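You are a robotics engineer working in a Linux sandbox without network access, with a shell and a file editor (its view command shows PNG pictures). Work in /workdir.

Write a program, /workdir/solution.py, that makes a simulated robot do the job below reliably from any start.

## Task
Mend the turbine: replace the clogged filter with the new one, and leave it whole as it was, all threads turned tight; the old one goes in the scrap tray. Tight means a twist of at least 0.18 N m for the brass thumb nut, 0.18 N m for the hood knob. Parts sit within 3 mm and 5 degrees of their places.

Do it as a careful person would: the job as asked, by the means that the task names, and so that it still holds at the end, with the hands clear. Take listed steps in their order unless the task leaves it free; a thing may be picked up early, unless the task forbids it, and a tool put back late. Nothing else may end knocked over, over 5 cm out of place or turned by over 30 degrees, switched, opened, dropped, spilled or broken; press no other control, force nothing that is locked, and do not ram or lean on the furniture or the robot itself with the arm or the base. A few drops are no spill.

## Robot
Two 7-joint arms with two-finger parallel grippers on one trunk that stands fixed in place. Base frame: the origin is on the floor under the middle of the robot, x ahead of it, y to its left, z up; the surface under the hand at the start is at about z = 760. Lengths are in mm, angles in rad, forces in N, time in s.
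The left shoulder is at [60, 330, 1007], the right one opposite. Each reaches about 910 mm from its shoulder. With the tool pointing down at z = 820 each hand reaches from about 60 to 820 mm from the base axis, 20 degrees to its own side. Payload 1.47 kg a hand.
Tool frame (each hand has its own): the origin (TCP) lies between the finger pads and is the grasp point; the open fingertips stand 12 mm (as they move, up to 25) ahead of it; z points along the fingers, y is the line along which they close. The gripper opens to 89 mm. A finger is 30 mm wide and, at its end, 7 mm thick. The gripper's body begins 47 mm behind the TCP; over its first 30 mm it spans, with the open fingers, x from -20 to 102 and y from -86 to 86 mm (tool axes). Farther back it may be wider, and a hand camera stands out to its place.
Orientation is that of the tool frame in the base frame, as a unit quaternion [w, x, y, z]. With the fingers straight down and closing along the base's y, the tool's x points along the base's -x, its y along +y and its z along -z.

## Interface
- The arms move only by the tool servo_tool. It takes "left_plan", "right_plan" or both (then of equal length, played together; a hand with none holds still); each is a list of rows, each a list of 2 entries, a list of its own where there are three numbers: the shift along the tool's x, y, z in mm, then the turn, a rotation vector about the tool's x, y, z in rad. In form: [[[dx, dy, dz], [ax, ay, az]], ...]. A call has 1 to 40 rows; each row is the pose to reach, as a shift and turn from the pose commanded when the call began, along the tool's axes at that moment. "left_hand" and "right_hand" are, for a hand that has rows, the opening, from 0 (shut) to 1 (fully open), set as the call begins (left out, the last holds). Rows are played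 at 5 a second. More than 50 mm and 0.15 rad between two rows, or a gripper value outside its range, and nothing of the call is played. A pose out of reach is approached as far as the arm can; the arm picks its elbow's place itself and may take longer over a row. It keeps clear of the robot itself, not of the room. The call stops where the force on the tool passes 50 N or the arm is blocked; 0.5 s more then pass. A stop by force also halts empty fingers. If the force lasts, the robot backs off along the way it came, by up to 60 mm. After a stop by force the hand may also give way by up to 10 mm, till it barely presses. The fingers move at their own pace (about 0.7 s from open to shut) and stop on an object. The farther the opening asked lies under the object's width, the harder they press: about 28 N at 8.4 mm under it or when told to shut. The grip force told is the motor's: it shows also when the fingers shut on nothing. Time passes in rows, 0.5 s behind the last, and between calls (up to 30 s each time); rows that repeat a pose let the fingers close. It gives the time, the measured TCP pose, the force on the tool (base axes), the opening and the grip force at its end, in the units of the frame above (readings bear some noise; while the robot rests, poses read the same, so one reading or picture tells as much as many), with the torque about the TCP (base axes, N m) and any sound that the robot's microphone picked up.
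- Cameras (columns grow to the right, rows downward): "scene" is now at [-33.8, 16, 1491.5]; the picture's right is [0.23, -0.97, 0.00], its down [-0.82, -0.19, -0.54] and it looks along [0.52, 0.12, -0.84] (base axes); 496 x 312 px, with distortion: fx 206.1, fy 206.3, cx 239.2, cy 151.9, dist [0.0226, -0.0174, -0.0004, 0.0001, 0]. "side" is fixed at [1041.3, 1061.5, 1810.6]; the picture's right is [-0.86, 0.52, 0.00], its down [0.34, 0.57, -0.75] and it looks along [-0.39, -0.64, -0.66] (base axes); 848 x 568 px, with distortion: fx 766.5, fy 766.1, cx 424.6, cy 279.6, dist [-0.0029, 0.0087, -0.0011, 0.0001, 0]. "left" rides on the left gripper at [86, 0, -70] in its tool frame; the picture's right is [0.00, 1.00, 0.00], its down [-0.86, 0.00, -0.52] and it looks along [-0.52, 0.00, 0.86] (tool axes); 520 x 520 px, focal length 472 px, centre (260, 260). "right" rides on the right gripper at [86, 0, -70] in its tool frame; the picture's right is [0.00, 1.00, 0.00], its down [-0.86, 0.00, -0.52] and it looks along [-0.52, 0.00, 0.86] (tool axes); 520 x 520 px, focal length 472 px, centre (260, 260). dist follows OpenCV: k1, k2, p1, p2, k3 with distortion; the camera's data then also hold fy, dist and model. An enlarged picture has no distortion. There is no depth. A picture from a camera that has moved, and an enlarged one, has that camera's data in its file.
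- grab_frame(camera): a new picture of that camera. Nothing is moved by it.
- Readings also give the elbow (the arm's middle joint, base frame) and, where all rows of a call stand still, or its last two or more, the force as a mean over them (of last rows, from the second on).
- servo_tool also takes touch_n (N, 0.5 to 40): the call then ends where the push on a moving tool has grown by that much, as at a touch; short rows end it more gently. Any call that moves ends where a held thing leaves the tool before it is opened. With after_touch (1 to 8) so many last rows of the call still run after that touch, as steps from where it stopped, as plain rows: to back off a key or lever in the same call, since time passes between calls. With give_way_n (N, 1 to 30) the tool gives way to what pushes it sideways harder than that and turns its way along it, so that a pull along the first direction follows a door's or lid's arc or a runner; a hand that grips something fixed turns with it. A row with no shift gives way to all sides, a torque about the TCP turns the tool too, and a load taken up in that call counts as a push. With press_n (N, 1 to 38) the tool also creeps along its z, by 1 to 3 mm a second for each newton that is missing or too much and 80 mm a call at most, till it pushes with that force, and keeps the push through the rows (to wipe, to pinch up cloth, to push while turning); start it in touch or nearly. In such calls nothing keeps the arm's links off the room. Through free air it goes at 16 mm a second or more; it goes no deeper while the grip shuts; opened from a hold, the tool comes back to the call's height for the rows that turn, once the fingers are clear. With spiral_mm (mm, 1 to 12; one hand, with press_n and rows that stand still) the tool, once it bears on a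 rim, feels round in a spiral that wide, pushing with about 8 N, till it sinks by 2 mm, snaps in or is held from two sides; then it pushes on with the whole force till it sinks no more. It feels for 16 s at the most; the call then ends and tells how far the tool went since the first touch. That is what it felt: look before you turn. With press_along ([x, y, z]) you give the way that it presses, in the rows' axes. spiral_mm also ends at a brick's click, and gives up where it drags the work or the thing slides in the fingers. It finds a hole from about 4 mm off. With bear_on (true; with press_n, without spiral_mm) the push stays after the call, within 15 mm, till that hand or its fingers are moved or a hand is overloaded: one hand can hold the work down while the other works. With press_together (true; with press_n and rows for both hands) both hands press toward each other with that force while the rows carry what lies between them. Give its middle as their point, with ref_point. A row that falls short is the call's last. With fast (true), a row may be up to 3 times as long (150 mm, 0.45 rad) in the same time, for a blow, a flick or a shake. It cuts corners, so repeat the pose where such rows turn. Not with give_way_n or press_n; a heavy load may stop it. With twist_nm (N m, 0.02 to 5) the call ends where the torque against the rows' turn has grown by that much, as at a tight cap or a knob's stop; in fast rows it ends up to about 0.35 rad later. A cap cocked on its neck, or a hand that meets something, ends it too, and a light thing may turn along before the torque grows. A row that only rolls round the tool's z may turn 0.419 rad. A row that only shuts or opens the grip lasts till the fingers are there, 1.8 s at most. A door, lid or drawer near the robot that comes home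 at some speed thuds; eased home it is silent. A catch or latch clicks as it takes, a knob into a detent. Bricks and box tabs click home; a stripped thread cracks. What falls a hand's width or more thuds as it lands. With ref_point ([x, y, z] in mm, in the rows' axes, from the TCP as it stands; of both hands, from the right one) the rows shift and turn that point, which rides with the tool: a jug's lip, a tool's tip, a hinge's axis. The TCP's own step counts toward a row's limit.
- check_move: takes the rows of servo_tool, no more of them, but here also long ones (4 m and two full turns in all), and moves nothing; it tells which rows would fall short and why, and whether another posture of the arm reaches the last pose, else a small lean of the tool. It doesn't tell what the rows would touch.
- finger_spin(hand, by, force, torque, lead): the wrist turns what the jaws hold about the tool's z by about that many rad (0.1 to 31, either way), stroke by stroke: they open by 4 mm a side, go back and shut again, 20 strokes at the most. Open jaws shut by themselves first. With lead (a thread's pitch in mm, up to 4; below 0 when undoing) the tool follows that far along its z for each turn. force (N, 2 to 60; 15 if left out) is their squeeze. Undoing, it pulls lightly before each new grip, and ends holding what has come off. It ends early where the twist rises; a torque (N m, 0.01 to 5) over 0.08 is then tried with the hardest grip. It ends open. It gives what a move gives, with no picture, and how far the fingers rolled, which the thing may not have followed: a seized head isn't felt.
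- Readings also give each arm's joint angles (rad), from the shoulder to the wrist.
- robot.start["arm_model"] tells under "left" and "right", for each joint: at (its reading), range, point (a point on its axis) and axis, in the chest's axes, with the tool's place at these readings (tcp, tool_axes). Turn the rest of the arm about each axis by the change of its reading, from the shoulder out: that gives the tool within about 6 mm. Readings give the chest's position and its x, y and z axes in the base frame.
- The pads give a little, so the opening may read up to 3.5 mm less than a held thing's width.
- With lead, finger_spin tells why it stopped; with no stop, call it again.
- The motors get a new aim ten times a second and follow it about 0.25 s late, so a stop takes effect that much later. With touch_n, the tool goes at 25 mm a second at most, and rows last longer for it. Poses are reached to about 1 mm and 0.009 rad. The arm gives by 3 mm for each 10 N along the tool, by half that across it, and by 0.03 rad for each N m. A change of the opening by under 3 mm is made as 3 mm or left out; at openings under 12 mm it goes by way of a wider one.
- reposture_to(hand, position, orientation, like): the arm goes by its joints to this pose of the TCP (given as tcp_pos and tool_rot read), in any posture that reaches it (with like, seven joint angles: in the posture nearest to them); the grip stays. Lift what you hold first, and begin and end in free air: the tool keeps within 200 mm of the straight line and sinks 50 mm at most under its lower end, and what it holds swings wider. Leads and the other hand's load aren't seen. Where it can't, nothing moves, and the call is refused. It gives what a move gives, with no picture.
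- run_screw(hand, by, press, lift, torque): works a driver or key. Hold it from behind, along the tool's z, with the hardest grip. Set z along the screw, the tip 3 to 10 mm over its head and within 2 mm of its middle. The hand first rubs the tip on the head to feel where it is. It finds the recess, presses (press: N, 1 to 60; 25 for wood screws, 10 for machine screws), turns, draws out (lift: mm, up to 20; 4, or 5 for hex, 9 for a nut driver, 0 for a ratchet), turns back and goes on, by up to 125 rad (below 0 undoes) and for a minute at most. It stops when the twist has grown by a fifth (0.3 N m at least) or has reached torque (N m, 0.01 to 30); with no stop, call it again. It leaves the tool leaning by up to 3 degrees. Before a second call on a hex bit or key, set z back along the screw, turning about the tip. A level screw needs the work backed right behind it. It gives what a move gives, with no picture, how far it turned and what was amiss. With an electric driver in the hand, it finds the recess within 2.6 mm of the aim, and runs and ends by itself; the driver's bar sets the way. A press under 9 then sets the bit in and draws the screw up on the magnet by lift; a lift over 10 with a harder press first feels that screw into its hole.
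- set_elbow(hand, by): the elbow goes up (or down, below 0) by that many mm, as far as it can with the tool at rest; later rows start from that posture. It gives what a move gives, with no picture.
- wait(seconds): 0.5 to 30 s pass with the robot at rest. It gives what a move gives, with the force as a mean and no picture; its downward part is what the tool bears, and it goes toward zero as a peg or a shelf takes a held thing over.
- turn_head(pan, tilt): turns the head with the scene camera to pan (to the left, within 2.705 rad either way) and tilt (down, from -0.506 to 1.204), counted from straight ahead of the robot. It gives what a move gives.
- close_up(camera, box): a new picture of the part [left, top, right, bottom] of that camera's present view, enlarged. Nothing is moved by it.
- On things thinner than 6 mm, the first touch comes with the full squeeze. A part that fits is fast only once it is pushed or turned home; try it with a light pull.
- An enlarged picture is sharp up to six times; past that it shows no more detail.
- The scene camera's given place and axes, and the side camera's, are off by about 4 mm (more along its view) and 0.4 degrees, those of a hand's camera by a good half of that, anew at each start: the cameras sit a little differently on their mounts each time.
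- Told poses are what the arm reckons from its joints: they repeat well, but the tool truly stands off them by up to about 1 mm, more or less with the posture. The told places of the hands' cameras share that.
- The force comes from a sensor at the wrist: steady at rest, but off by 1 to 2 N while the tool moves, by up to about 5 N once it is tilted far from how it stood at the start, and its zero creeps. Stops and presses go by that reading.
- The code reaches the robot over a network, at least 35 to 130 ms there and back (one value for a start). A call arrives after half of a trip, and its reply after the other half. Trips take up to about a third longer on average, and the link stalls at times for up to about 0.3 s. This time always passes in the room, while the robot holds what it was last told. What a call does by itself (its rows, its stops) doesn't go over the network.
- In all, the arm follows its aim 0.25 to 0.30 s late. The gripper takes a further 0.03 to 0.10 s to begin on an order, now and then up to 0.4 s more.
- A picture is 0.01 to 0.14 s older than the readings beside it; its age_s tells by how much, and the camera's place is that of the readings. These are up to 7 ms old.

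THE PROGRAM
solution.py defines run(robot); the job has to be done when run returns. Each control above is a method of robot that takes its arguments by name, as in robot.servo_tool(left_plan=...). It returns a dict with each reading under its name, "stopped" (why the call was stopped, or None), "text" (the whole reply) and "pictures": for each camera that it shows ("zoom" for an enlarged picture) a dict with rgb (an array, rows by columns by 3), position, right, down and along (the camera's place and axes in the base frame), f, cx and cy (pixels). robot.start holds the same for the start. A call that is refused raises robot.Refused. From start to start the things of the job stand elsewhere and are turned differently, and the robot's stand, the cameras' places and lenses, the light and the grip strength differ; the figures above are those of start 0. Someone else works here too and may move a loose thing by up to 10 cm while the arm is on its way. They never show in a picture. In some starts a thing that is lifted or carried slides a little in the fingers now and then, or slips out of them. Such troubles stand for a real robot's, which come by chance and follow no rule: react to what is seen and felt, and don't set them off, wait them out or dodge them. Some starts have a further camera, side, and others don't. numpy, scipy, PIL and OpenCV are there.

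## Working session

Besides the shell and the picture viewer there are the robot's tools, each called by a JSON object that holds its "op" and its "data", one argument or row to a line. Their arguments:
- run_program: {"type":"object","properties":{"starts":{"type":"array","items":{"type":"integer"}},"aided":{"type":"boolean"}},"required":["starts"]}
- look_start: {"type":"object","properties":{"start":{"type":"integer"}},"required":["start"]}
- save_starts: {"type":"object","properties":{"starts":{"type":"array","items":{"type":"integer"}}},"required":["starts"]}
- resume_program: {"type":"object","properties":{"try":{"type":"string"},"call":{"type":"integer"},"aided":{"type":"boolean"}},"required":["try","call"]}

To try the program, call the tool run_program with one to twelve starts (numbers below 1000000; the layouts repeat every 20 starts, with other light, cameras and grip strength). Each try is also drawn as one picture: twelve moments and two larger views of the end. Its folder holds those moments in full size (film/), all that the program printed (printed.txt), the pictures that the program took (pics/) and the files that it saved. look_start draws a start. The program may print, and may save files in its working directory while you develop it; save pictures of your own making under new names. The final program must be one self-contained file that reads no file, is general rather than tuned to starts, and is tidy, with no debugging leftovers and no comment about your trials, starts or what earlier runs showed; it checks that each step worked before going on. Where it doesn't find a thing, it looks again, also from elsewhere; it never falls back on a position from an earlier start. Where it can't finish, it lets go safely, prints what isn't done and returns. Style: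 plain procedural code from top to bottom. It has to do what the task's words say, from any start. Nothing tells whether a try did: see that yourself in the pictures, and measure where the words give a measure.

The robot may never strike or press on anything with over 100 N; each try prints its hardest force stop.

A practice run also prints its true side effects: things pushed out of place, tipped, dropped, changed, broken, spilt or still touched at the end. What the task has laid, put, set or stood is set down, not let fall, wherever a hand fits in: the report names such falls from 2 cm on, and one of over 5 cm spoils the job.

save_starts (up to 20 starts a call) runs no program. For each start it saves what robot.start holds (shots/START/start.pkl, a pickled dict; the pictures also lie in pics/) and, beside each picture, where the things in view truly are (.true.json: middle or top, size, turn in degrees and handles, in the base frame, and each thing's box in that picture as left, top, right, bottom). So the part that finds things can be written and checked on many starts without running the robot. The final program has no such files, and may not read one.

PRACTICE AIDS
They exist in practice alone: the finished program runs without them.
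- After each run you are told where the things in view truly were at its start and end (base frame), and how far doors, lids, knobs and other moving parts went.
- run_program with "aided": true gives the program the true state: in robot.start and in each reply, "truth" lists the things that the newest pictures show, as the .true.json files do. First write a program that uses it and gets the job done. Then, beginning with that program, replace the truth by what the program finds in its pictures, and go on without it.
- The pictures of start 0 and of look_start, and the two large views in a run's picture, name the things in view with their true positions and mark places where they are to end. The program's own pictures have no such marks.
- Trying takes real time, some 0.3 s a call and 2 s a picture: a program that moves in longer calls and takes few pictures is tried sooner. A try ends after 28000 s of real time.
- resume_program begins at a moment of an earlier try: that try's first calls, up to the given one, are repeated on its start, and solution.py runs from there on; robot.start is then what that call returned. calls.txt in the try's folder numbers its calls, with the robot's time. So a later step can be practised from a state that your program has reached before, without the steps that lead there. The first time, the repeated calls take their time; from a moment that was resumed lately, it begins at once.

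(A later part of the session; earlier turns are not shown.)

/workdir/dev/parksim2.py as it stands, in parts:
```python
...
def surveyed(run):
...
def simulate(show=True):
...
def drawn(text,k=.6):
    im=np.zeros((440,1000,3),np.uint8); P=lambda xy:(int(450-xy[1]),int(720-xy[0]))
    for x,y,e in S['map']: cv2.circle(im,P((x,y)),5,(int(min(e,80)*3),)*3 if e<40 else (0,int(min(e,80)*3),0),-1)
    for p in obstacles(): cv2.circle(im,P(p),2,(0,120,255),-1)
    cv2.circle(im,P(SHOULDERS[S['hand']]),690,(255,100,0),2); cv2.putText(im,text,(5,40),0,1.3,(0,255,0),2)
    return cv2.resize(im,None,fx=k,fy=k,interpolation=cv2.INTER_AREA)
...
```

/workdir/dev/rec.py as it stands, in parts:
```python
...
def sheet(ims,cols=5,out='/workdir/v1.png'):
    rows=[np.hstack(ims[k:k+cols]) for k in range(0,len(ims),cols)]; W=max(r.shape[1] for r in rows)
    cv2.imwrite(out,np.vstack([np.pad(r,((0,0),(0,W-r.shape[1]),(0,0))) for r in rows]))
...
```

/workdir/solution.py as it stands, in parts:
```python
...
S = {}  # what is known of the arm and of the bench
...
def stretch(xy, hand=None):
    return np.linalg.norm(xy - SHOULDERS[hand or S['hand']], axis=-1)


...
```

```bash
cd /workdir/dev; cat > /tmp/cr.py <<'EOF'
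import sys; sys.path.insert(0,'/workdir/dev')
from parksim2 import *
runs=['067_start224','059_start204','063_start5084','055_start184','054_start164','066_start218','065_start5098','055_start198','054_start178']
ims=[]
for run in runs:
    surveyed('/workdir/runs/'+run); rng=np.random.default_rng(0)
    shift=np.array((625,20))-S['stud']+rng.uniform(-7,7,2)
    for p in (S['tray'],S['leaflet'],S['map'],S['loose']['new filter'],S['stud']): p[...,:2]+=shift
    S['racks']+=shift[0]; S['map'][:,2]-=rng.uniform(0,4)
    S['worker']=S['hand']='right' if stretch(S['stud'],'right')<max(635,stretch(S['stud'],'left')) else 'left'
    print(run,S['hand'],*simulate()); ims.append(drawn(run[-9:]))
sheet(ims,3)
EOF
python3 /tmp/cr.py; cd /workdir; sed -n '/^def stretch/,/^def park(/p' solution.py | head -330
```

```text
067_start224 left knob [486 -61] r22 hood [510 142] r29 nut [ 486 -205] r34 plate [ 510 -133] r26 | rooms 14/0.00 18/0.00 29/0.00 27/0.00 26/0.00
059_start204 left knob [501 138] r19 hood [ 513 -101] r31 nut [ 489 -209] r26 FAIL plate | rooms 21/0.00 19/0.00 31/0.00 26/0.00
063_start5084 left knob [501 136] r18 hood [ 513 -103] r33 nut [ 501 -199] r19 FAIL plate | rooms 21/0.00 18/0.00 33/0.00 19/0.00
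055_start184 left knob [503 136] r18 hood [ 515 -175] r21 nut [491 -43] r17 plate [503 -91] r9 | rooms 26/0.00 18/0.00 21/0.00 7/0.00 9/0.00
054_start164 left knob [501 134] r16 hood [ 513 -177] r21 nut [489 -45] r19 plate [513 -93] r6 | rooms 28/0.00 16/0.00 21/0.00 9/0.00 6/0.00
066_start218 left knob [490  14] r21 hood [ 514 -177] r20 nut [490 -57] r19 FAIL plate | rooms 31/0.00 20/0.00 20/0.00 19/0.00
065_start5098 left knob [499  13] r20 hood [ 511 -178] r21 nut [487 193] r16 plate [499 -58] r23 | rooms 27/0.00 14/0.00 21/0.00 16/0.00 23/0.00
055_start198 left knob [499  15] r19 hood [511 -92] r27 nut [487 195] r15 plate [ 499 -200] r26 | rooms 28/0.00 9/0.00 27/0.00 15/0.00 26/0.00
054_start178 left knob [489  14] r23 hood [ 513 -177] r21 nut [489 -33] r16 plate [489 194] r15 | rooms 28/0.00 14/0.00 21/0.00 16/0.00 15/0.00
def stretch(xy, hand=None):
    return np.linalg.norm(xy - SHOULDERS[hand or S['hand']], axis=-1)


def stud_pose(z, turn=0.0):
    return leaning([*S['stud'], z], heading(S['stud']) + turn)


def spare_reach(pose):
    """How much farther the arm could stretch or fold at this pose."""
    wrist = pose[:3] - 247 * attitude(pose)[:, 2]
    out = stretch(wrist[:2])
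    return min(649 - np.hypot(out - 76, wrist[2] - 1007), out - 180)


def facing(spot, bearing, distance):
    """A pose that points at the spot from this far off: from straight above, or aslant if the arm is too short."""
    poses = [np.r_[spot, bearing, leaning(spot, heading(spot), -lean)[4:]] for lean in np.linspace(0, 0.8, 17)]
    for pose in poses:
        pose[:3] -= distance * attitude(pose)[:, 2]
    return max(poses, key=lambda pose: min(spare_reach(pose), 12))


def lowest(pose, corners):
    return pose[2] + (corners @ attitude(pose)[2]).min()


def reading(name):
    return S['reading'][S['hand'] + '_' + name]


def measured():
    position = np.array(reading('tcp_pos'), float)
    turn = Rotation.from_quat(np.roll(reading('tool_rot'), -1)).as_matrix() * [1, -1, -1]
    lean = np.cross(UP, turn[:, 2]) / np.sinc(np.arccos(min(turn[2, 2], 1.0)) / np.pi)
    bearing = (Rotation.from_rotvec(-lean) * Rotation.from_matrix(turn)).as_rotvec()[2]
    rough = heading(position) + reading('joint angles')[6] * (1 if S['hand'] == 'left' else -1)
    return np.r_[position, bearing + 2 * np.pi * round((rough - bearing) / (2 * np.pi)), lean[:2]]


def use_hand(hand):
    S['hand'] = hand
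    S['pose'] = measured()


def move(*goals, step=40.0, settle=0, **options):
    """Go through the goals on straight lines. False if a touch, a twist or the arm's length ended the move early."""
    path = [S['pose']]
    for goal in goals:
        way = goal - path[-1]
        rows = int(max(np.linalg.norm(way[:3]) / step, np.linalg.norm(way[3:]) / 0.14)) + 1
        path += list(np.linspace(path[-1], goal, rows + 1)[1:])
    path += path[-1:] * settle
    for first in range(1, len(path), 40):
        start, poses = S['pose'], path[first:first + 40]
        back = attitude(start).T
        plan = [[(back @ (pose - start)[:3]).tolist(), Rotation.from_matrix(back @ attitude(pose)).as_rotvec().tolist()]
                for pose in poses]
        S['reading'] = S['robot'].servo_tool(**{S['hand'] + '_plan': plan}, **options)
        stop, reached = S['reading']['stopped'], measured()
        S['pose'] = poses[-1].copy()
        short = np.linalg.norm((reached - S['pose'])[:3]) > 6
        if stop and "row's line" in stop and np.allclose(np.delete(start, 2), np.delete(poses[-1], 2), atol=0.01):
            S['pose'][2] = reached[2]
        elif stop or short or 'spiral_mm' in options:
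            S['pose'] = reached
        elif 'press_n' in options:
            S['pose'][2] = reached[2]
        elif not options:
            S['pose'] += (reached - S['pose']) * [0.5, 0.5, 0.5, 0.3, 0.3, 0.3]
        check_hold()
        if stop and not {'touch_n', 'twist_nm', 'spiral_mm'} & set(options):
            raise Setback('the arm was stopped: ' + stop)
        if stop or short:
            return False
    return True


def grip_at(pose, place):
    """How a part at this place lies in the fingers: its middle in the tool's axes, and its pitch toward the camera."""
    axes, axis = attitude(pose), axis_of(place)
    return (place[:3] - pose[:3]) @ axes, np.arctan2(axis @ axes[:, 0], -axis @ axes[:, 2])


def held_place(pose):
    middle, pitch = S['grip']
    x, y, z = attitude(pose) @ [np.sin(pitch), 0, -np.cos(pitch)]
    return np.r_[pose[:3] + attitude(pose) @ middle, np.arctan2(np.hypot(x, y), z), np.arctan2(y, x)]


def held_foot(pose):
    """The level of the held part's lowest point."""
    place = held_place(pose)
    return place[2] - rise_of(PARTS[S['held']]['shape'], place[3])


def check_hold():
    name = S['held']
    if name and (reading('width') < S['width'] - 6 or 'left the tool' in (S['reading']['stopped'] or '')):
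        S['held'] = None
        if name not in S['stack']:
            below = held_place(S['pose'])[:2]
            S['loose'][name] = standing(PARTS[name]['shape'], np.r_[below, surface(below)])
        raise Setback('the %s slipped from the fingers' % name)


def set_fingers(opening):
    move(S['pose'], **{S['hand'] + '_hand': min(opening / FULL_OPENING, 1.0)})


def feel_to(z, force=3.0, step=2.0):
    """Go straight up or down to z; True if the tool met something on the way."""
    return not move(raised(S['pose'], z - S['pose'][2]), step=step, touch_n=force)


def spin(by, pitch, torque):
    """Turn a threaded part stroke by stroke (clockwise if by is positive); return why that ended, if it did."""
    lead = pitch if by > 0 else -pitch
    S['reading'] = S['robot'].finger_spin(hand=S['hand'], by=by, force=15, torque=torque, lead=lead)
    S['pose'] = measured()
    return S['reading']['stopped'] or ''


# ---------------------------------------------------------------- the cameras

def camera_axes(pic):
    return np.c_[pic['right'], pic['down'], pic['along']]


def with_mount(pic, mount):
    """The picture with its camera shifted and turned by the mount's error, given in the camera's axes."""
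    axes = camera_axes(pic)
    right, down, along = (axes @ Rotation.from_rotvec(mount[3:]).as_matrix()).T
    return dict(pic, position=pic['position'] + axes @ mount[:3], right=right, down=down, along=along)


def enlarge(camera, view, size, points):
    pixels = project(view, points)
    low = np.clip(pixels.min(0), 0, np.subtract(size, 40))
    high = np.clip(pixels.max(0), low + 40, size)
    return S['robot'].close_up(camera=camera, box=np.r_[low, high].round().astype(int).tolist())['pictures']['zoom']


def hand_picture(points=None):
    """A picture of the hand camera, enlarged to these points if any are given."""
    if points is None:
        pic = S['robot'].grab_frame(camera=S['hand'])['pictures'][S['hand']]
    else:
        pose = measured()
        axes = attitude(pose)
        view = dict(position=pose[:3] + axes @ CAMERA, right=axes[:, 1], down=axes @ [-0.857, 0, -0.515],
                    along=axes @ [-0.515, 0, 0.857], f=472, cx=260, cy=260)
        pic = enlarge(S['hand'], view, (520, 520), points)
    return with_mount(pic, S['mount']) if S['hand'] == S['worker'] else pic


def head_picture(points):
    """A picture of the head camera, enlarged to these points."""
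    view = S['head view']
    pic = enlarge('scene', view, view['rgb'].shape[1::-1], points)
    return dict(pic, position=pic['position'] + np.r_[S['head shift'], 0])


def turn_head(pan, tilt):
    S['reading'] = S['robot'].turn_head(pan=float(pan), tilt=tilt)
    S['head view'] = S['robot'].grab_frame(camera='scene')['pictures']['scene']


# ---------------------------------------------------------------- keeping clear of things

def placed(points, place):
    return Rotation.from_rotvec(place[2] * UP).apply(points) + [place[0], place[1], 0]


def within(xy, place, half_sides):
    cos, sin = np.cos(place[2]), np.sin(place[2])
    return (abs((xy - place[:2]) @ [[cos, -sin], [sin, cos]]) < half_sides).all(-1)


def surface(xy):
    """The level of the table, the tray or the turbine at these places."""
    level = np.where(within(xy, S['tray'], (54, 49)), TRAY_FLOOR, TABLE)
    level = np.where(within(xy, np.r_[S['stud'], S['case turn']], (60, 80)), DECK, level)
    distance = np.linalg.norm(xy - S['stud'], axis=-1)
    for name in S['stack']:
        for radius, height in PARTS[name]['shape']:
            level = np.maximum(level, (distance < radius) * (PARTS[name]['seat'] + height))
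    return level


def seat_of(name):
    return standing(PARTS[name]['shape'], np.r_[S['stud'], PARTS[name]['seat']])


def leaflet_stand():
    """Points on the leaflet's stand, taken a little larger because it is seen only from afar."""
    points = grid([-3.5, 0, 0], (100, 217, 0), (9.25, 15.5, 1))
    points[:, 2] = np.interp(points[:, 0], [-100, 52, 100], [TABLE, 1030, TABLE])
    return placed(points, S['leaflet'])


def obstacles(skip=None):
    """Points on the upper sides of all that stands on the bench."""
    case = np.r_[grid([0, 0, DECK], (60, 80, 0), 10), grid([0, 88, 812], (12, 6, 0), 6)]
    clouds = [leaflet_stand(), placed(case, [*S['stud'], S['case turn']]),
              straight_outline(TRAY_EDGES, S['tray'][None], 12)[0][0],
              grid([S['racks'], 0, RACK_TOP], (0, 900, 0), 15), around(S['stud'], 4, 900, STUD_TIP)]
    places = {name: seat_of(name) for name in S['stack']}
    clouds += [shell(PARTS[name]['shape'], place) for name, place in {**places, **S['loose']}.items() if name != skip]
    return np.vstack(clouds)


def clearance(pose, points, opening, held=None):
    """The least distance from the points to the gripper and its load, taken as boxes that reach far up."""
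    half = opening / 2
    boxes = [(-15, 15, half + 8, 25), (-15, 15, half + 15, 11), (-17, 17, half + 26, -5), (-20, 20, half + 41, -28),
             (-36, 36, 47, -47), (0, 103, 16, -47), (-53, 0, 13, -75), (-48, 48, 48, -130)]
    if held:
        shape, (middle, pitch) = PARTS[held]['shape'], S['grip']
        boxes.append((middle[0] - rise_of(shape, pitch + LYING), middle[0] + rise_of(shape, pitch - LYING),
                      radius_of(shape), middle[2] + rise_of(shape, pitch)))
    x, y, z = ((points - pose[:3]) @ attitude(pose)).T
    back, front, side, depth = np.array(boxes, float).T[..., None]
    gaps = np.maximum([np.maximum(back - x, x - front), abs(y) - side, z - depth], 0)
    return np.linalg.norm(gaps, axis=0).min()


def cleared(pose, points):
    """The pose, raised over the points that are in its way and drawn in to within reach."""
    pose = pose.copy()
    while True:
        if clearance(pose, points, reading('width'), S['held']) < 12 or lowest(pose, BODY) < TABLE + 12:
            pose[2] += 4
        elif spare_reach(pose) < 2 and stretch(pose[:2]) > 500:
            pose[:2] -= 4 * along(heading(pose))[:2]
        else:
            return pose


def unwind():
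    """Lift the hand, and bring the arm back to its plain posture."""
    high = np.r_[SHOULDERS[S['hand']] + 380 * along(heading(S['pose']))[:2], 1180.0]
    move(raised(S['pose'], 1060.0 - S['pose'][2]))
    move(np.r_[high, S['pose'][3:]])
    orientation = np.roll(Rotation.from_matrix(attitude(leaning(high, heading(high)))).as_quat(), 1)
    S['reading'] = S['robot'].reposture_to(hand=S['hand'], position=high.tolist(), orientation=orientation.tolist(),
                                           like=PLAIN_POSTURE)
    S['pose'] = measured()
    check_hold()


def follow(path):
    """Go along the path, higher where something stands in its way; an empty hand feels its way in among the parts."""
    points = obstacles()
    path = np.array([cleared(pose, points) for pose in path])
    levels, end = np.pad(path[:, 2], 1, mode='edge'), path[-1].copy()
    path[:, 2] = np.max([levels[:-2], levels[1:-1], levels[2:]], 0)
    care = dict(touch_n=10.0) if not S['held'] and lowest(end, FINGERTIPS) < TABLE + height_of(HOOD) else {}
    move(*[cleared(pose, points) for pose in path], end, step=30.0 if S['held'] else 45.0, settle=1, **care)
    if S['reading']['stopped']:
        raise Setback('the hand met something on its way')
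    if abs(reading('joint angles')[4]) > 1.8 and np.linalg.norm(end[4:]) < 0.5:
        unwind()
        raise Setback('the arm had wound itself up')


def travel(goal):
    way = goal - S['pose']
    follow(np.linspace(S['pose'], goal, int(max(np.linalg.norm(way[:2]) / 25, np.linalg.norm(way[3:]) / 0.13)) + 2))


def route(start, goal):
    """A short way across the bench that keeps to bare table, away from its edges and from other things."""
    spots, room = S['map'][:, :2], S['map'][:, 2]
    for name, place in S['loose'].items():
        room = np.minimum(room, np.linalg.norm(spots - place[:2], axis=1) - radius_of(PARTS[name]['shape']))
    risk = 1 + np.clip(radius_of(PARTS[S['held']]['shape']) + 45 - room, 0, 60) / 15
    risk += 10 * (within(spots, S['tray'], (70, 65)) | (spots[:, 0] < S['edge'] + 30) | (stretch(spots) > EASY_REACH))
    tree = cKDTree(spots)
    here, there = tree.query_pairs(28, output_type='ndarray').T
    costs = np.linalg.norm(spots[here] - spots[there], axis=1) * (risk[here] + risk[there])
    first, last = tree.query([start, goal])[1]
    onward = dijkstra(csr_matrix((costs, (here, there)), [len(spots)] * 2), False, last, True)[1]
    cells = [first]
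    while cells[-1] != last:
        cells.append(onward[cells[-1]])
    return np.vstack([start, spots[cells[1:-1]], goal])


def carry(goal):
    """Take the held part to the goal close over bare table, where it would come to no harm if it fell."""
    spots = route(held_place(S['pose'])[:2], held_place(goal)[:2])
    path = np.linspace(S['pose'], goal, max(len(spots), int(np.linalg.norm((goal - S['pose'])[3:]) / 0.13) + 2))
    for pose, share in zip(path[1:-1], np.linspace(0, len(spots) - 1, len(path))[1:]):
        pose[:2] += [np.interp(share, range(len(spots)), column) for column in spots.T] - held_place(pose)[:2]
        pose[2] += TABLE + HOVER - held_foot(pose)
    follow(path)


def roomiest(name, poses, costs):
    """Which of these poses leaves most room to open the fingers round the part, less its cost; and that room.

    A pose costs more if the hand was blocked on its way to a like one."""
    points = obstacles(skip=name)
    distances = np.linalg.norm(points[:, :2] - poses[0][:2], axis=1)
    points = points[distances <= max(330, distances.min())]
    rooms = [min(clearance(pose, points, S['width'] + 14), spare_reach(raised(pose, 60))) for pose in poses]
    turns = [abs(pose[3] - heading(pose)) for pose in poses]
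    for blocked in S['blocked']:
        costs = costs + 40 * (np.linalg.norm((poses - blocked) / [30, 30, 30, 0.5, 0.1, 0.1], axis=1) < 1)
    best = np.argmax(np.minimum(rooms, 25) + 8 * np.minimum(rooms, 5) - 1.5 * np.array(turns) - costs)
    return best, rooms[best]


def plan_grip(name, place, endwise=False):
    """Choose the grip for a resting part; return its pose and the room round the gripper.

    A lying part that is hemmed in is taken endwise, by its faces, so that it can be laid somewhere else."""
    shape, axis, upright = PARTS[name]['shape'], axis_of(place), place[3] == STANDING
    height, bottom = height_of(shape), place[2] - rise_of(shape, place[3])
    level, S['width'] = (height / 2, height) if endwise else PARTS[name]['waist'] if upright else girth_of(shape)
    turns = np.linspace(-2.6, 2.6, 27)
    if STANDING < place[3] < INVERTED:
        turns = (place[4] - heading(place) + np.array([0, np.pi]) + endwise * np.pi / 2) % (2 * np.pi) - np.pi
    poses, grips, costs = [], [], []
    for turn, lean, shift in product(turns[abs(turns) < 2.95].clip(-2.7, 2.7), np.arange(-7, 6) * 0.15, (0, -7, 7)):
        pose = leaning(place[:3] + (level - height / 2) * axis, heading(place) + turn, lean)
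        pose[:3] += attitude(pose) @ [shift, 0, -PADS]
        lift = max(bottom + (level - 6 if upright else 1.5) - lowest(pose, FINGERTIPS), 0)
        pose[2] += lift
```

View /workdir/v1.png

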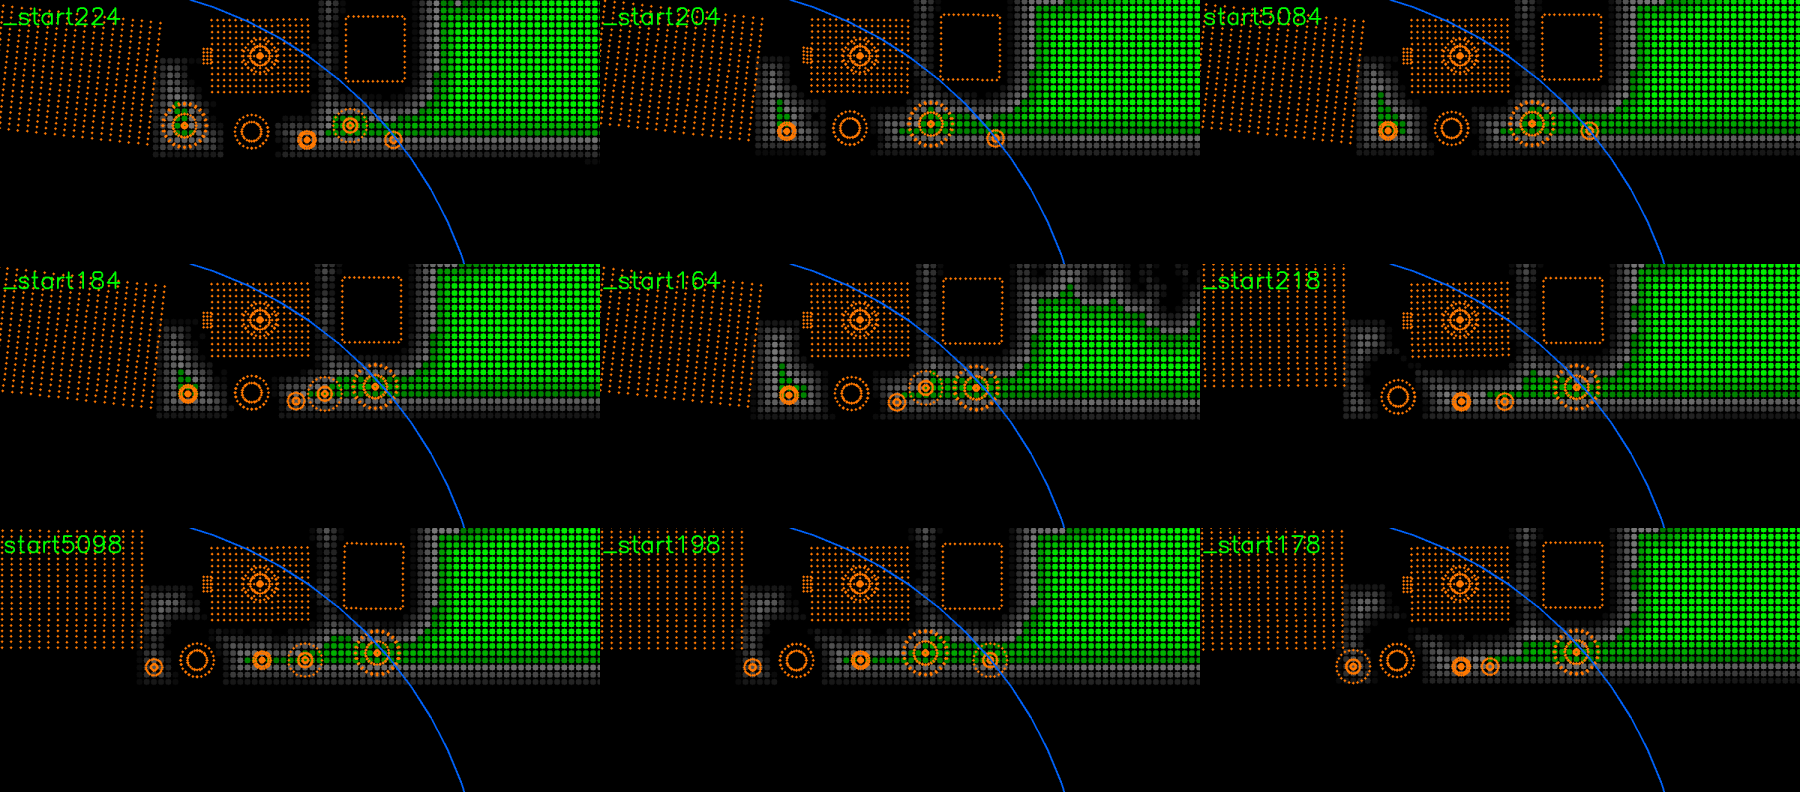

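```bash
cd /workdir; sed -n '/^def plan_grip/,$p' src/c_arm.py; echo ......; sed -n 1,18p src/e_job.py
```

```text
def plan_grip(name, place, endwise=False):
    """Choose the grip for a resting part; return its pose and the room round the gripper.

    A lying part that is hemmed in is taken endwise, by its faces, so that it can be laid somewhere else."""
    shape, axis, upright = PARTS[name]['shape'], axis_of(place), place[3] == STANDING
    height, bottom = height_of(shape), place[2] - rise_of(shape, place[3])
    level, S['width'] = (height / 2, height) if endwise else PARTS[name]['waist'] if upright else girth_of(shape)
    turns = np.linspace(-2.6, 2.6, 27)
    if STANDING < place[3] < INVERTED:
        turns = (place[4] - heading(place) + np.array([0, np.pi]) + endwise * np.pi / 2) % (2 * np.pi) - np.pi
    poses, grips, costs = [], [], []
    for turn, lean, shift in product(turns[abs(turns) < 2.95].clip(-2.7, 2.7), np.arange(-7, 6) * 0.15, (0, -7, 7)):
        pose = leaning(place[:3] + (level - height / 2) * axis, heading(place) + turn, lean)
        pose[:3] += attitude(pose) @ [shift, 0, -PADS]
        lift = max(bottom + (level - 6 if upright else 1.5) - lowest(pose, FINGERTIPS), 0)
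        pose[2] += lift
        if lowest(pose, BODY) > bottom + 4 and (lift < 6 or not upright) and (lean > -0.8 or abs(turn) < 0.7):
            middle, pitch = grip_at(pose, place)
            askew = abs(lean) if upright or endwise else abs(pitch + np.clip(-pitch, -1.2, 0.6))
            poses.append(pose)
            grips.append((middle, -0.55 if endwise else pitch))
            costs.append(2 * abs(shift) + 50 * askew + 3 * lift * upright)
    best, room = roomiest(name, poses, costs)
    if room < 1.5 and place[3] == LYING and height < 70 and not endwise:
        return plan_grip(name, place, endwise=True)
    S['grip'] = grips[best]
    return poses[best], room


def plan_stud_grip(name, place):
    """Choose the grip for a part on the stud: across its tilt, and as nearly along its axis as the arm reaches."""
    part, axis, (tilt, toward) = PARTS[name], axis_of(place), place[3:]
    level, S['width'] = part['waist']
    across = (toward - heading(place) + np.array([0, np.pi])) % (2 * np.pi) - np.pi
    poses = []
    for turn in across.clip(-2.7, 2.7) if tilt else [-np.pi / 2 * ('pitch' in part)]:
        for askew in np.linspace(0, tilt, 7):
            waist = place[:3] + (level - height_of(part['shape']) / 2 + 15 * np.sin(askew)) * axis
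            pose = turned(leaning(waist, toward, tilt - askew), heading(place) + turn - toward)
            pose[:3] -= PADS * attitude(pose)[:, 2]
            if spare_reach(raised(pose, 30)) > 8:
                break
        poses.append(pose)
    pose = poses[roomiest(name, poses, 0.0)[0]]
    S['grip'] = grip_at(pose, place)
    return pose


def pose_for(spot, bearing):
    """The pose that stands the held part on this spot, as nearly upright as the tool can lean there."""
    middle, pitch = S['grip']
    for lean in np.linspace(np.clip(-pitch, *LEANS), 0, 28):
        pose = leaning(spot + rise_of(PARTS[S['held']]['shape'], pitch + lean) * UP, bearing, lean)
        pose[:3] -= attitude(pose) @ middle
        if lowest(pose, BODY) > spot[2] - 4:
            break
    return raised(pose, max(spot[2] + 4 - lowest(pose, BODY), 0))


def plan_release(spot):
    """The pose for standing the held part on this spot, and the room round the gripper."""
    widest = 0.3 if S['grip'][1] > 0.5 else 2.6  # a steep lean has to stay in the arm's own plane
    poses = [pose_for(spot, heading(spot) + turn) for turn in np.linspace(-widest, widest, 27)]
    best, room = roomiest(S['held'], poses, 0.0)
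    return poses[best], room
......


# ---------------------------------------------------------------- handling parts

def close_on(name):
    set_fingers(0.0)
    if abs(reading('width') - S['width']) > 2.5:
        raise Setback('the fingers did not close on the %s' % name)
    S['held'] = name


def let_go():
    """Open the fingers round the part and draw them off it."""
    S['held'] = None
    set_fingers(max(reading('width'), S['width']) + 14)
    feel_to(S['pose'][2] + 25, force=8.0, step=5.0)
```

```bash
cd /workdir; cat src/d_find.py
```

```text
# ---------------------------------------------------------------- finding things

def park(hand):
    """Take the hand up and aside, out of the head camera's view."""
    use_hand(hand)
    aside = np.array([270.0, 520.0 if hand == 'left' else -520.0, 1200.0])
    up = raised(S['pose'], max(1060.0 - S['pose'][2], 0.0))
    while spare_reach(up) < 10 and up[2] > S['pose'][2]:
        up[2] -= 5
    move(up, leaning(aside, heading(aside)))


def change_hand(hand):
    if hand != S['hand']:
        park(S['hand'])
        use_hand(hand)


def map_bare_table():
    """Map the even surface round the tray and on to the leaflet: for each cell, how far it extends all round."""
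    cells = grid([S['tray'][0], S['tray'][1] - 50, TABLE], (260, 520, 0), 4.0).reshape(131, -1, 3)
    pic = head_picture(cells.reshape(-1, 3))
    colour = sample(log_colour(pic), project(pic, cells))
    near_tray = abs(np.linalg.norm(cells[..., :2] - S['tray'][:2], axis=2) - 95) < 10
    colour -= np.median(colour[near_tray], 0)
    brightness = colour.mean(2)
    slope = cv2.morphologyEx(brightness, cv2.MORPH_GRADIENT, np.ones((3, 3)))
    even = (np.linalg.norm(colour - brightness[..., None], axis=2) < 0.07) & (abs(brightness) < 0.35) & (slope < 0.12)
    regions = label(cv2.morphologyEx(cv2.medianBlur(even.astype(np.uint8), 3), cv2.MORPH_OPEN, np.ones((3, 3))))[0]
    table = regions == np.bincount(regions[near_tray & (regions > 0)], minlength=2)[1:].argmax() + 1
    x, y, inner = cells[..., 0], cells[..., 1], distance_transform_edt(table) > 3
    if not inner.any():
        raise Setback('no bare table was seen')
    S['edge'] = x[inner].min() - 12
    table |= (regions > 0) & (x >= S['edge']) & (x < S['stud'][0]) & (y > S['tray'][1]) & (y < S['leaflet'][1] - 210)
    extent = 4 * distance_transform_edt(np.pad(table[1:-1, 1:-1], 1))
    S['map'] = np.dstack([x, y, extent])[::3, ::3].reshape(-1, 3)


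def survey():
    """Find the turbine, the tray, the leaflet stand and the new filter with the head camera."""
    for pan, tilt in ((0.1, 0.9), (-0.3, 0.8), (0.5, 0.8), (0.1, 0.6), (0.1, 1.1)):
        turn_head(pan, tilt)
        pic = head_picture(around((500, 0), 600, TABLE))
        case, tray = coloured_patch(pic, 'blue', 820, 150), coloured_patch(pic, 'red', 772, 100)
        pic = head_picture(around(case, 130, TABLE, 950))
        stack, stack_support = fit_upright(pic, HOOD_AND_KNOB, np.r_[case, DECK], 50)
        S['stud'] = stack[:2]
        S['case turn'] = fit_straight(pic, CASE_EDGES, [*S['stud'], 0], 5, 1.6)[0][2]
        S['racks'] = S['stud'][0] + 145
        pic = head_picture(around(tray, 110, TABLE))
        S['tray'], tray_support = fit_straight(pic, TRAY_EDGES, [*tray, 0], 12, 0.8)
        beside = S['stud'] + [0, 390]
        pic = head_picture(around(beside, 300, TABLE, 1030))
        S['leaflet'], leaflet_support = fit_straight(pic, LEAFLET_EDGES, [*beside, 0], 150, 0.4)
        pic = head_picture(around(S['stud'], 270, TABLE, 800))
        spare, filter_support = fit_upright(pic, FILTER, np.r_[S['stud'], TABLE], 300)
        S['loose']['new filter'] = standing(FILTER, spare)
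        note('survey', S['stud'], stack_support, S['case turn'], 'tray', S['tray'], tray_support, 'leaflet', S['leaflet'], leaflet_support, 'filter', spare, filter_support) #DEV
        if min(stack_support, tray_support, leaflet_support, filter_support) > 0.35:
            return map_bare_table()
    raise Setback('the turbine, the tray, the leaflet and the new filter were not all seen')


def calibrate():
    """Work out how the hand camera truly sits from views of the knob; False if too few of them showed it."""
    seen_by_head = S['stud']
    sight_stud()
    seat, sights = PARTS['knob']['seat'], []
    for aside, ahead, z, turn in ((0, 0, 1045, -2.1), (0, 0, 990, -2.1), (0, 0, 990, 0), (45, 0, 1020, 0),
                                  (-45, 0, 1020, 0), (0, -40, 1000, 0), (0, 0, 1045, 0), (0, 0, 1045, 2.1),
                                  (0, 0, 990, 2.1)):
        pose = stud_pose(z, turn)
        pose[:3] += attitude(pose) @ [ahead, aside, 0]
        if spare_reach(pose) < 5:
            continue
        travel(pose)
        pic = hand_picture(around(S['stud'], 27, seat - 2, seat + 19))
        foot, support = fit_floating(pic, KNOB, np.r_[S['stud'], seat], 10)
        record('calib', 'knob', pic, foot, support) #DEV
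        if support > 0.4:
            sights.append((pic, (foot + 14 * UP - pic['position']) @ camera_axes(pic)))
    if len(sights) < 5:
        return False

    def misses(guess):
        errors = []
        for pic, seen in sights:
            view = with_mount(pic, guess[:6])
            due = ([*guess[6:], seat + 14] - view['position']) @ camera_axes(view)
            errors += [*(due[:2] - seen[:2] * due[2] / seen[2]) / 0.15, (due[2] - seen[2]) / (0.004 * seen[2])]
        return np.r_[errors, guess[:3] / 3, guess[3:6] / 0.005]

    result = least_squares(misses, np.r_[np.zeros(6), S['stud']], loss='soft_l1', x_scale='jac')
    S['mount'], S['stud'] = result.x[:6], result.x[6:]
    note('mount', S['mount'][:3], S['mount'][3:] * 1000, 'stud', S['stud'], 'res', result.fun[:-6]) #DEV
    shift = S['stud'] - seen_by_head
    if np.linalg.norm(shift) < 25:
        S['head shift'] = shift
        for place in (S['tray'], S['leaflet'], S['map'], S['loose']['new filter']):
            place[..., :2] += shift
    return True


def sight_stud():
    """Renew the turbine's place by its case, then by the stud's tip or the knob on it; True if that was seen."""
    set_fingers(FULL_OPENING)
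    for turn in (0.0, -1.2, 1.2, 0.0):
        travel(stud_pose(1045.0, turn))
        pic = hand_picture()
        case, support = fit_straight(pic, CASE_EDGES, [*S['stud'], S['case turn']], 120, 0.7)
        record('case', 'case', pic, case, support) #DEV
        if support < 0.3:
            continue
        moved = np.linalg.norm(case[:2] - S['stud'])
        S['stud'], S['case turn'] = case[:2], case[2]
        if moved > 25:
            continue
        travel(stud_pose(995.0, turn))
        pic = hand_picture(around(case, 24, 925, 958))
        if 'knob' in S['stack']:
            place, support = fit_floating(pic, KNOB, np.r_[S['stud'], PARTS['knob']['seat'] + 2], 10)
        else:
            place, support = fit_upright(pic, STUD_END, np.r_[S['stud'], STUD_TIP], 4)
        record('tip', 'knob' if 'knob' in S['stack'] else 'tip', pic, place, support) #DEV
        if support > 0.32:
            S['stud'] = place[:2]
            return True
    return False


def sight_on_stud(name):
    """The place of a part that is on the stud, at whatever height and even askew; None if it is not there."""
    shape, seat = PARTS[name]['shape'], PARTS[name]['seat']
    radius, height, play = radius_of(shape), height_of(shape), max(shape[-1][0] - 4, 1.5)
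    rise = min((STUD_TIP - seat) / 2, 12.0 if radius > 20 else 24.0)
    for turn in (0.0, 1.2, -1.2):
        travel(stud_pose(995.0, turn))
        pic = hand_picture(around(S['stud'], radius + play + 4, seat, seat + 2 * rise + height))
        foot, support = fit_upright(pic, shape, np.r_[S['stud'], seat + rise], max(play, 2.0), rise + 3)
        record('top', name, pic, foot, support) #DEV
        if support > 0.36:
            return standing(shape, foot)
        pic = hand_picture(around(S['stud'], 1.8 * radius, seat, seat + 2 * rise + height))
        place, support = fit_askew(pic, shape, np.r_[S['stud'], seat + rise + height], 0.85 * radius, rise + 3)
        record('askew', name, pic, place, support) #DEV
        if support > 0.45:
            return place
    return None


def is_seated(name, place):
    return place is not None and np.linalg.norm((place - seat_of(name)) * [1, 1, 1, 40, 0]) < 3.5


def viewpoints(name, spot, distance, beyond=0.0):
    """Poses all round that point at the spot, or this far beyond it; those with the freest view come first."""
    spot = np.r_[spot[:2], surface(spot[:2])]
    points, rays = obstacles(), obstacles(skip=name) - spot
    rays /= np.linalg.norm(rays, axis=1, keepdims=True) + 1e-6
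    views = []
    for turn in (0.0, 1.2, -1.2, 2.4, -2.4):
        bearing = heading(spot) + turn
        wanted = facing(spot + beyond * along(bearing), bearing, distance)
        pose = cleared(wanted, points)
        sight = pose[:3] + attitude(pose) @ CAMERA - spot
        free_angle = np.arccos(min((rays @ sight).max() / np.linalg.norm(sight), 1.0))
        views.append((100 * min(free_angle, 0.4) - 0.1 * np.linalg.norm(pose - wanted) - 2 * abs(turn), pose))
    return [pose for _, pose in sorted(views, key=lambda view: -view[0])]


def notice_moves(skip, pic=None):
    """Renew the other parts' places, from this picture or from the head, as one may have been put in the way."""
    for name, place in S['loose'].items():
        if name != skip:
            view = pic or head_picture(around(place, 150, TABLE, TABLE + 100))
            found, support = fit_resting(view, name, place, 105, only_standing=True)
            record('other' if pic else 'watch', name, view, found, support, near=place) #DEV
            if support > 0.45 and np.linalg.norm(found[:2] - place[:2]) > 12:
                note('NOTICED', name, place, found) #DEV
                S['loose'][name] = found


def look_down(name, spot, view):
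    """Look for the part round this spot with the hand camera, in the part of its picture beyond the fingers."""
    set_fingers(FULL_OPENING)
    travel(viewpoints(name, spot, 240, 55)[view])
    pic = hand_picture()
    place, support = fit_resting(dict(pic, rgb=pic['rgb'][:370]), name, spot, 135)
    record('far', name, pic, place, support, near=spot) #DEV
    notice_moves(name, pic)
    return place, support


def scan_bench(name, spots):
    """The places along the bench where the head camera best sees the part."""
    park(S['hand'])
    sightings = []
    for spot in spots:
        pic = head_picture(around(spot, 190, TABLE, TABLE + 100))
        sightings.append(fit_resting(pic, name, spot, 150))
        record('scan', name, pic, *sightings[-1]) #DEV
    return [place for place, support in sorted(sightings, key=lambda sighting: -sighting[1])[:2] if support > 0.2]


def hover_over(name, place):
    """Look closely at a place, from other sides too if the part seems half hidden; True if the part is there."""
    size = size_of(PARTS[name]['shape'])
    for view in range(4):
        S['loose'][name] = place
        travel(viewpoints(name, place, 2 * size + 35)[view])
        pic = hand_picture(around(place, size + 10, surface(place[:2]), place[2] + size / 2))
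        place, support = fit_resting(pic, name, place, 14)
        record('near', name, pic, place, support) #DEV
        if support > 0.43 and np.linalg.norm((place - S['loose'][name])[:3]) < 8:
            S['loose'][name] = place
            return True
        if support < 0.27:
            break
    return False


def search(name):
    """Look for a loose part, first round its last known place, then along the bench; True once it is found."""
    last = S['loose'][name]
    bench = [S['stud'] + [-10, aside] for aside in (0, -240, 240, -480, -720)]
    for stage in ('near', 'scan', 'sweep'):
        if INJECT and stage == 'sweep': break #DEV
        if stage == 'near':
            looks = [(last, view) for view in (0, 1, 2, 3, 4)]
        else:
            looks = product(scan_bench(name, bench) if stage == 'scan' else bench, (0, 2))
        for spot, view in looks:
            if stretch(spot[:2]) < EASY_REACH + 150:
                place, support = look_down(name, spot, view)
                if support > (0.3 if stage == 'sweep' else 0.18) and hover_over(name, place):
                    return True
                S['loose'][name] = last
    return False


def gauge_held():
    """See how the held part sits in the fingers; False if it is not nearly upright in them."""
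    name, pose = S['held'], measured()
    if abs(S['grip'][1]) > 0.5:
        return False
    shape = PARTS[name]['shape']
    x, y, z = held_place(pose)[:3]
    pic = hand_picture(around((x, y), radius_of(shape) + 8, z - height_of(shape) / 2 - 6, z + height_of(shape) / 2 + 3))
    grip, support = fit_held(pic, pose, name)
    if support > 0.3:
        S['grip'] = grip
    return support > 0.3 and abs(grip[1]) < 0.2
```

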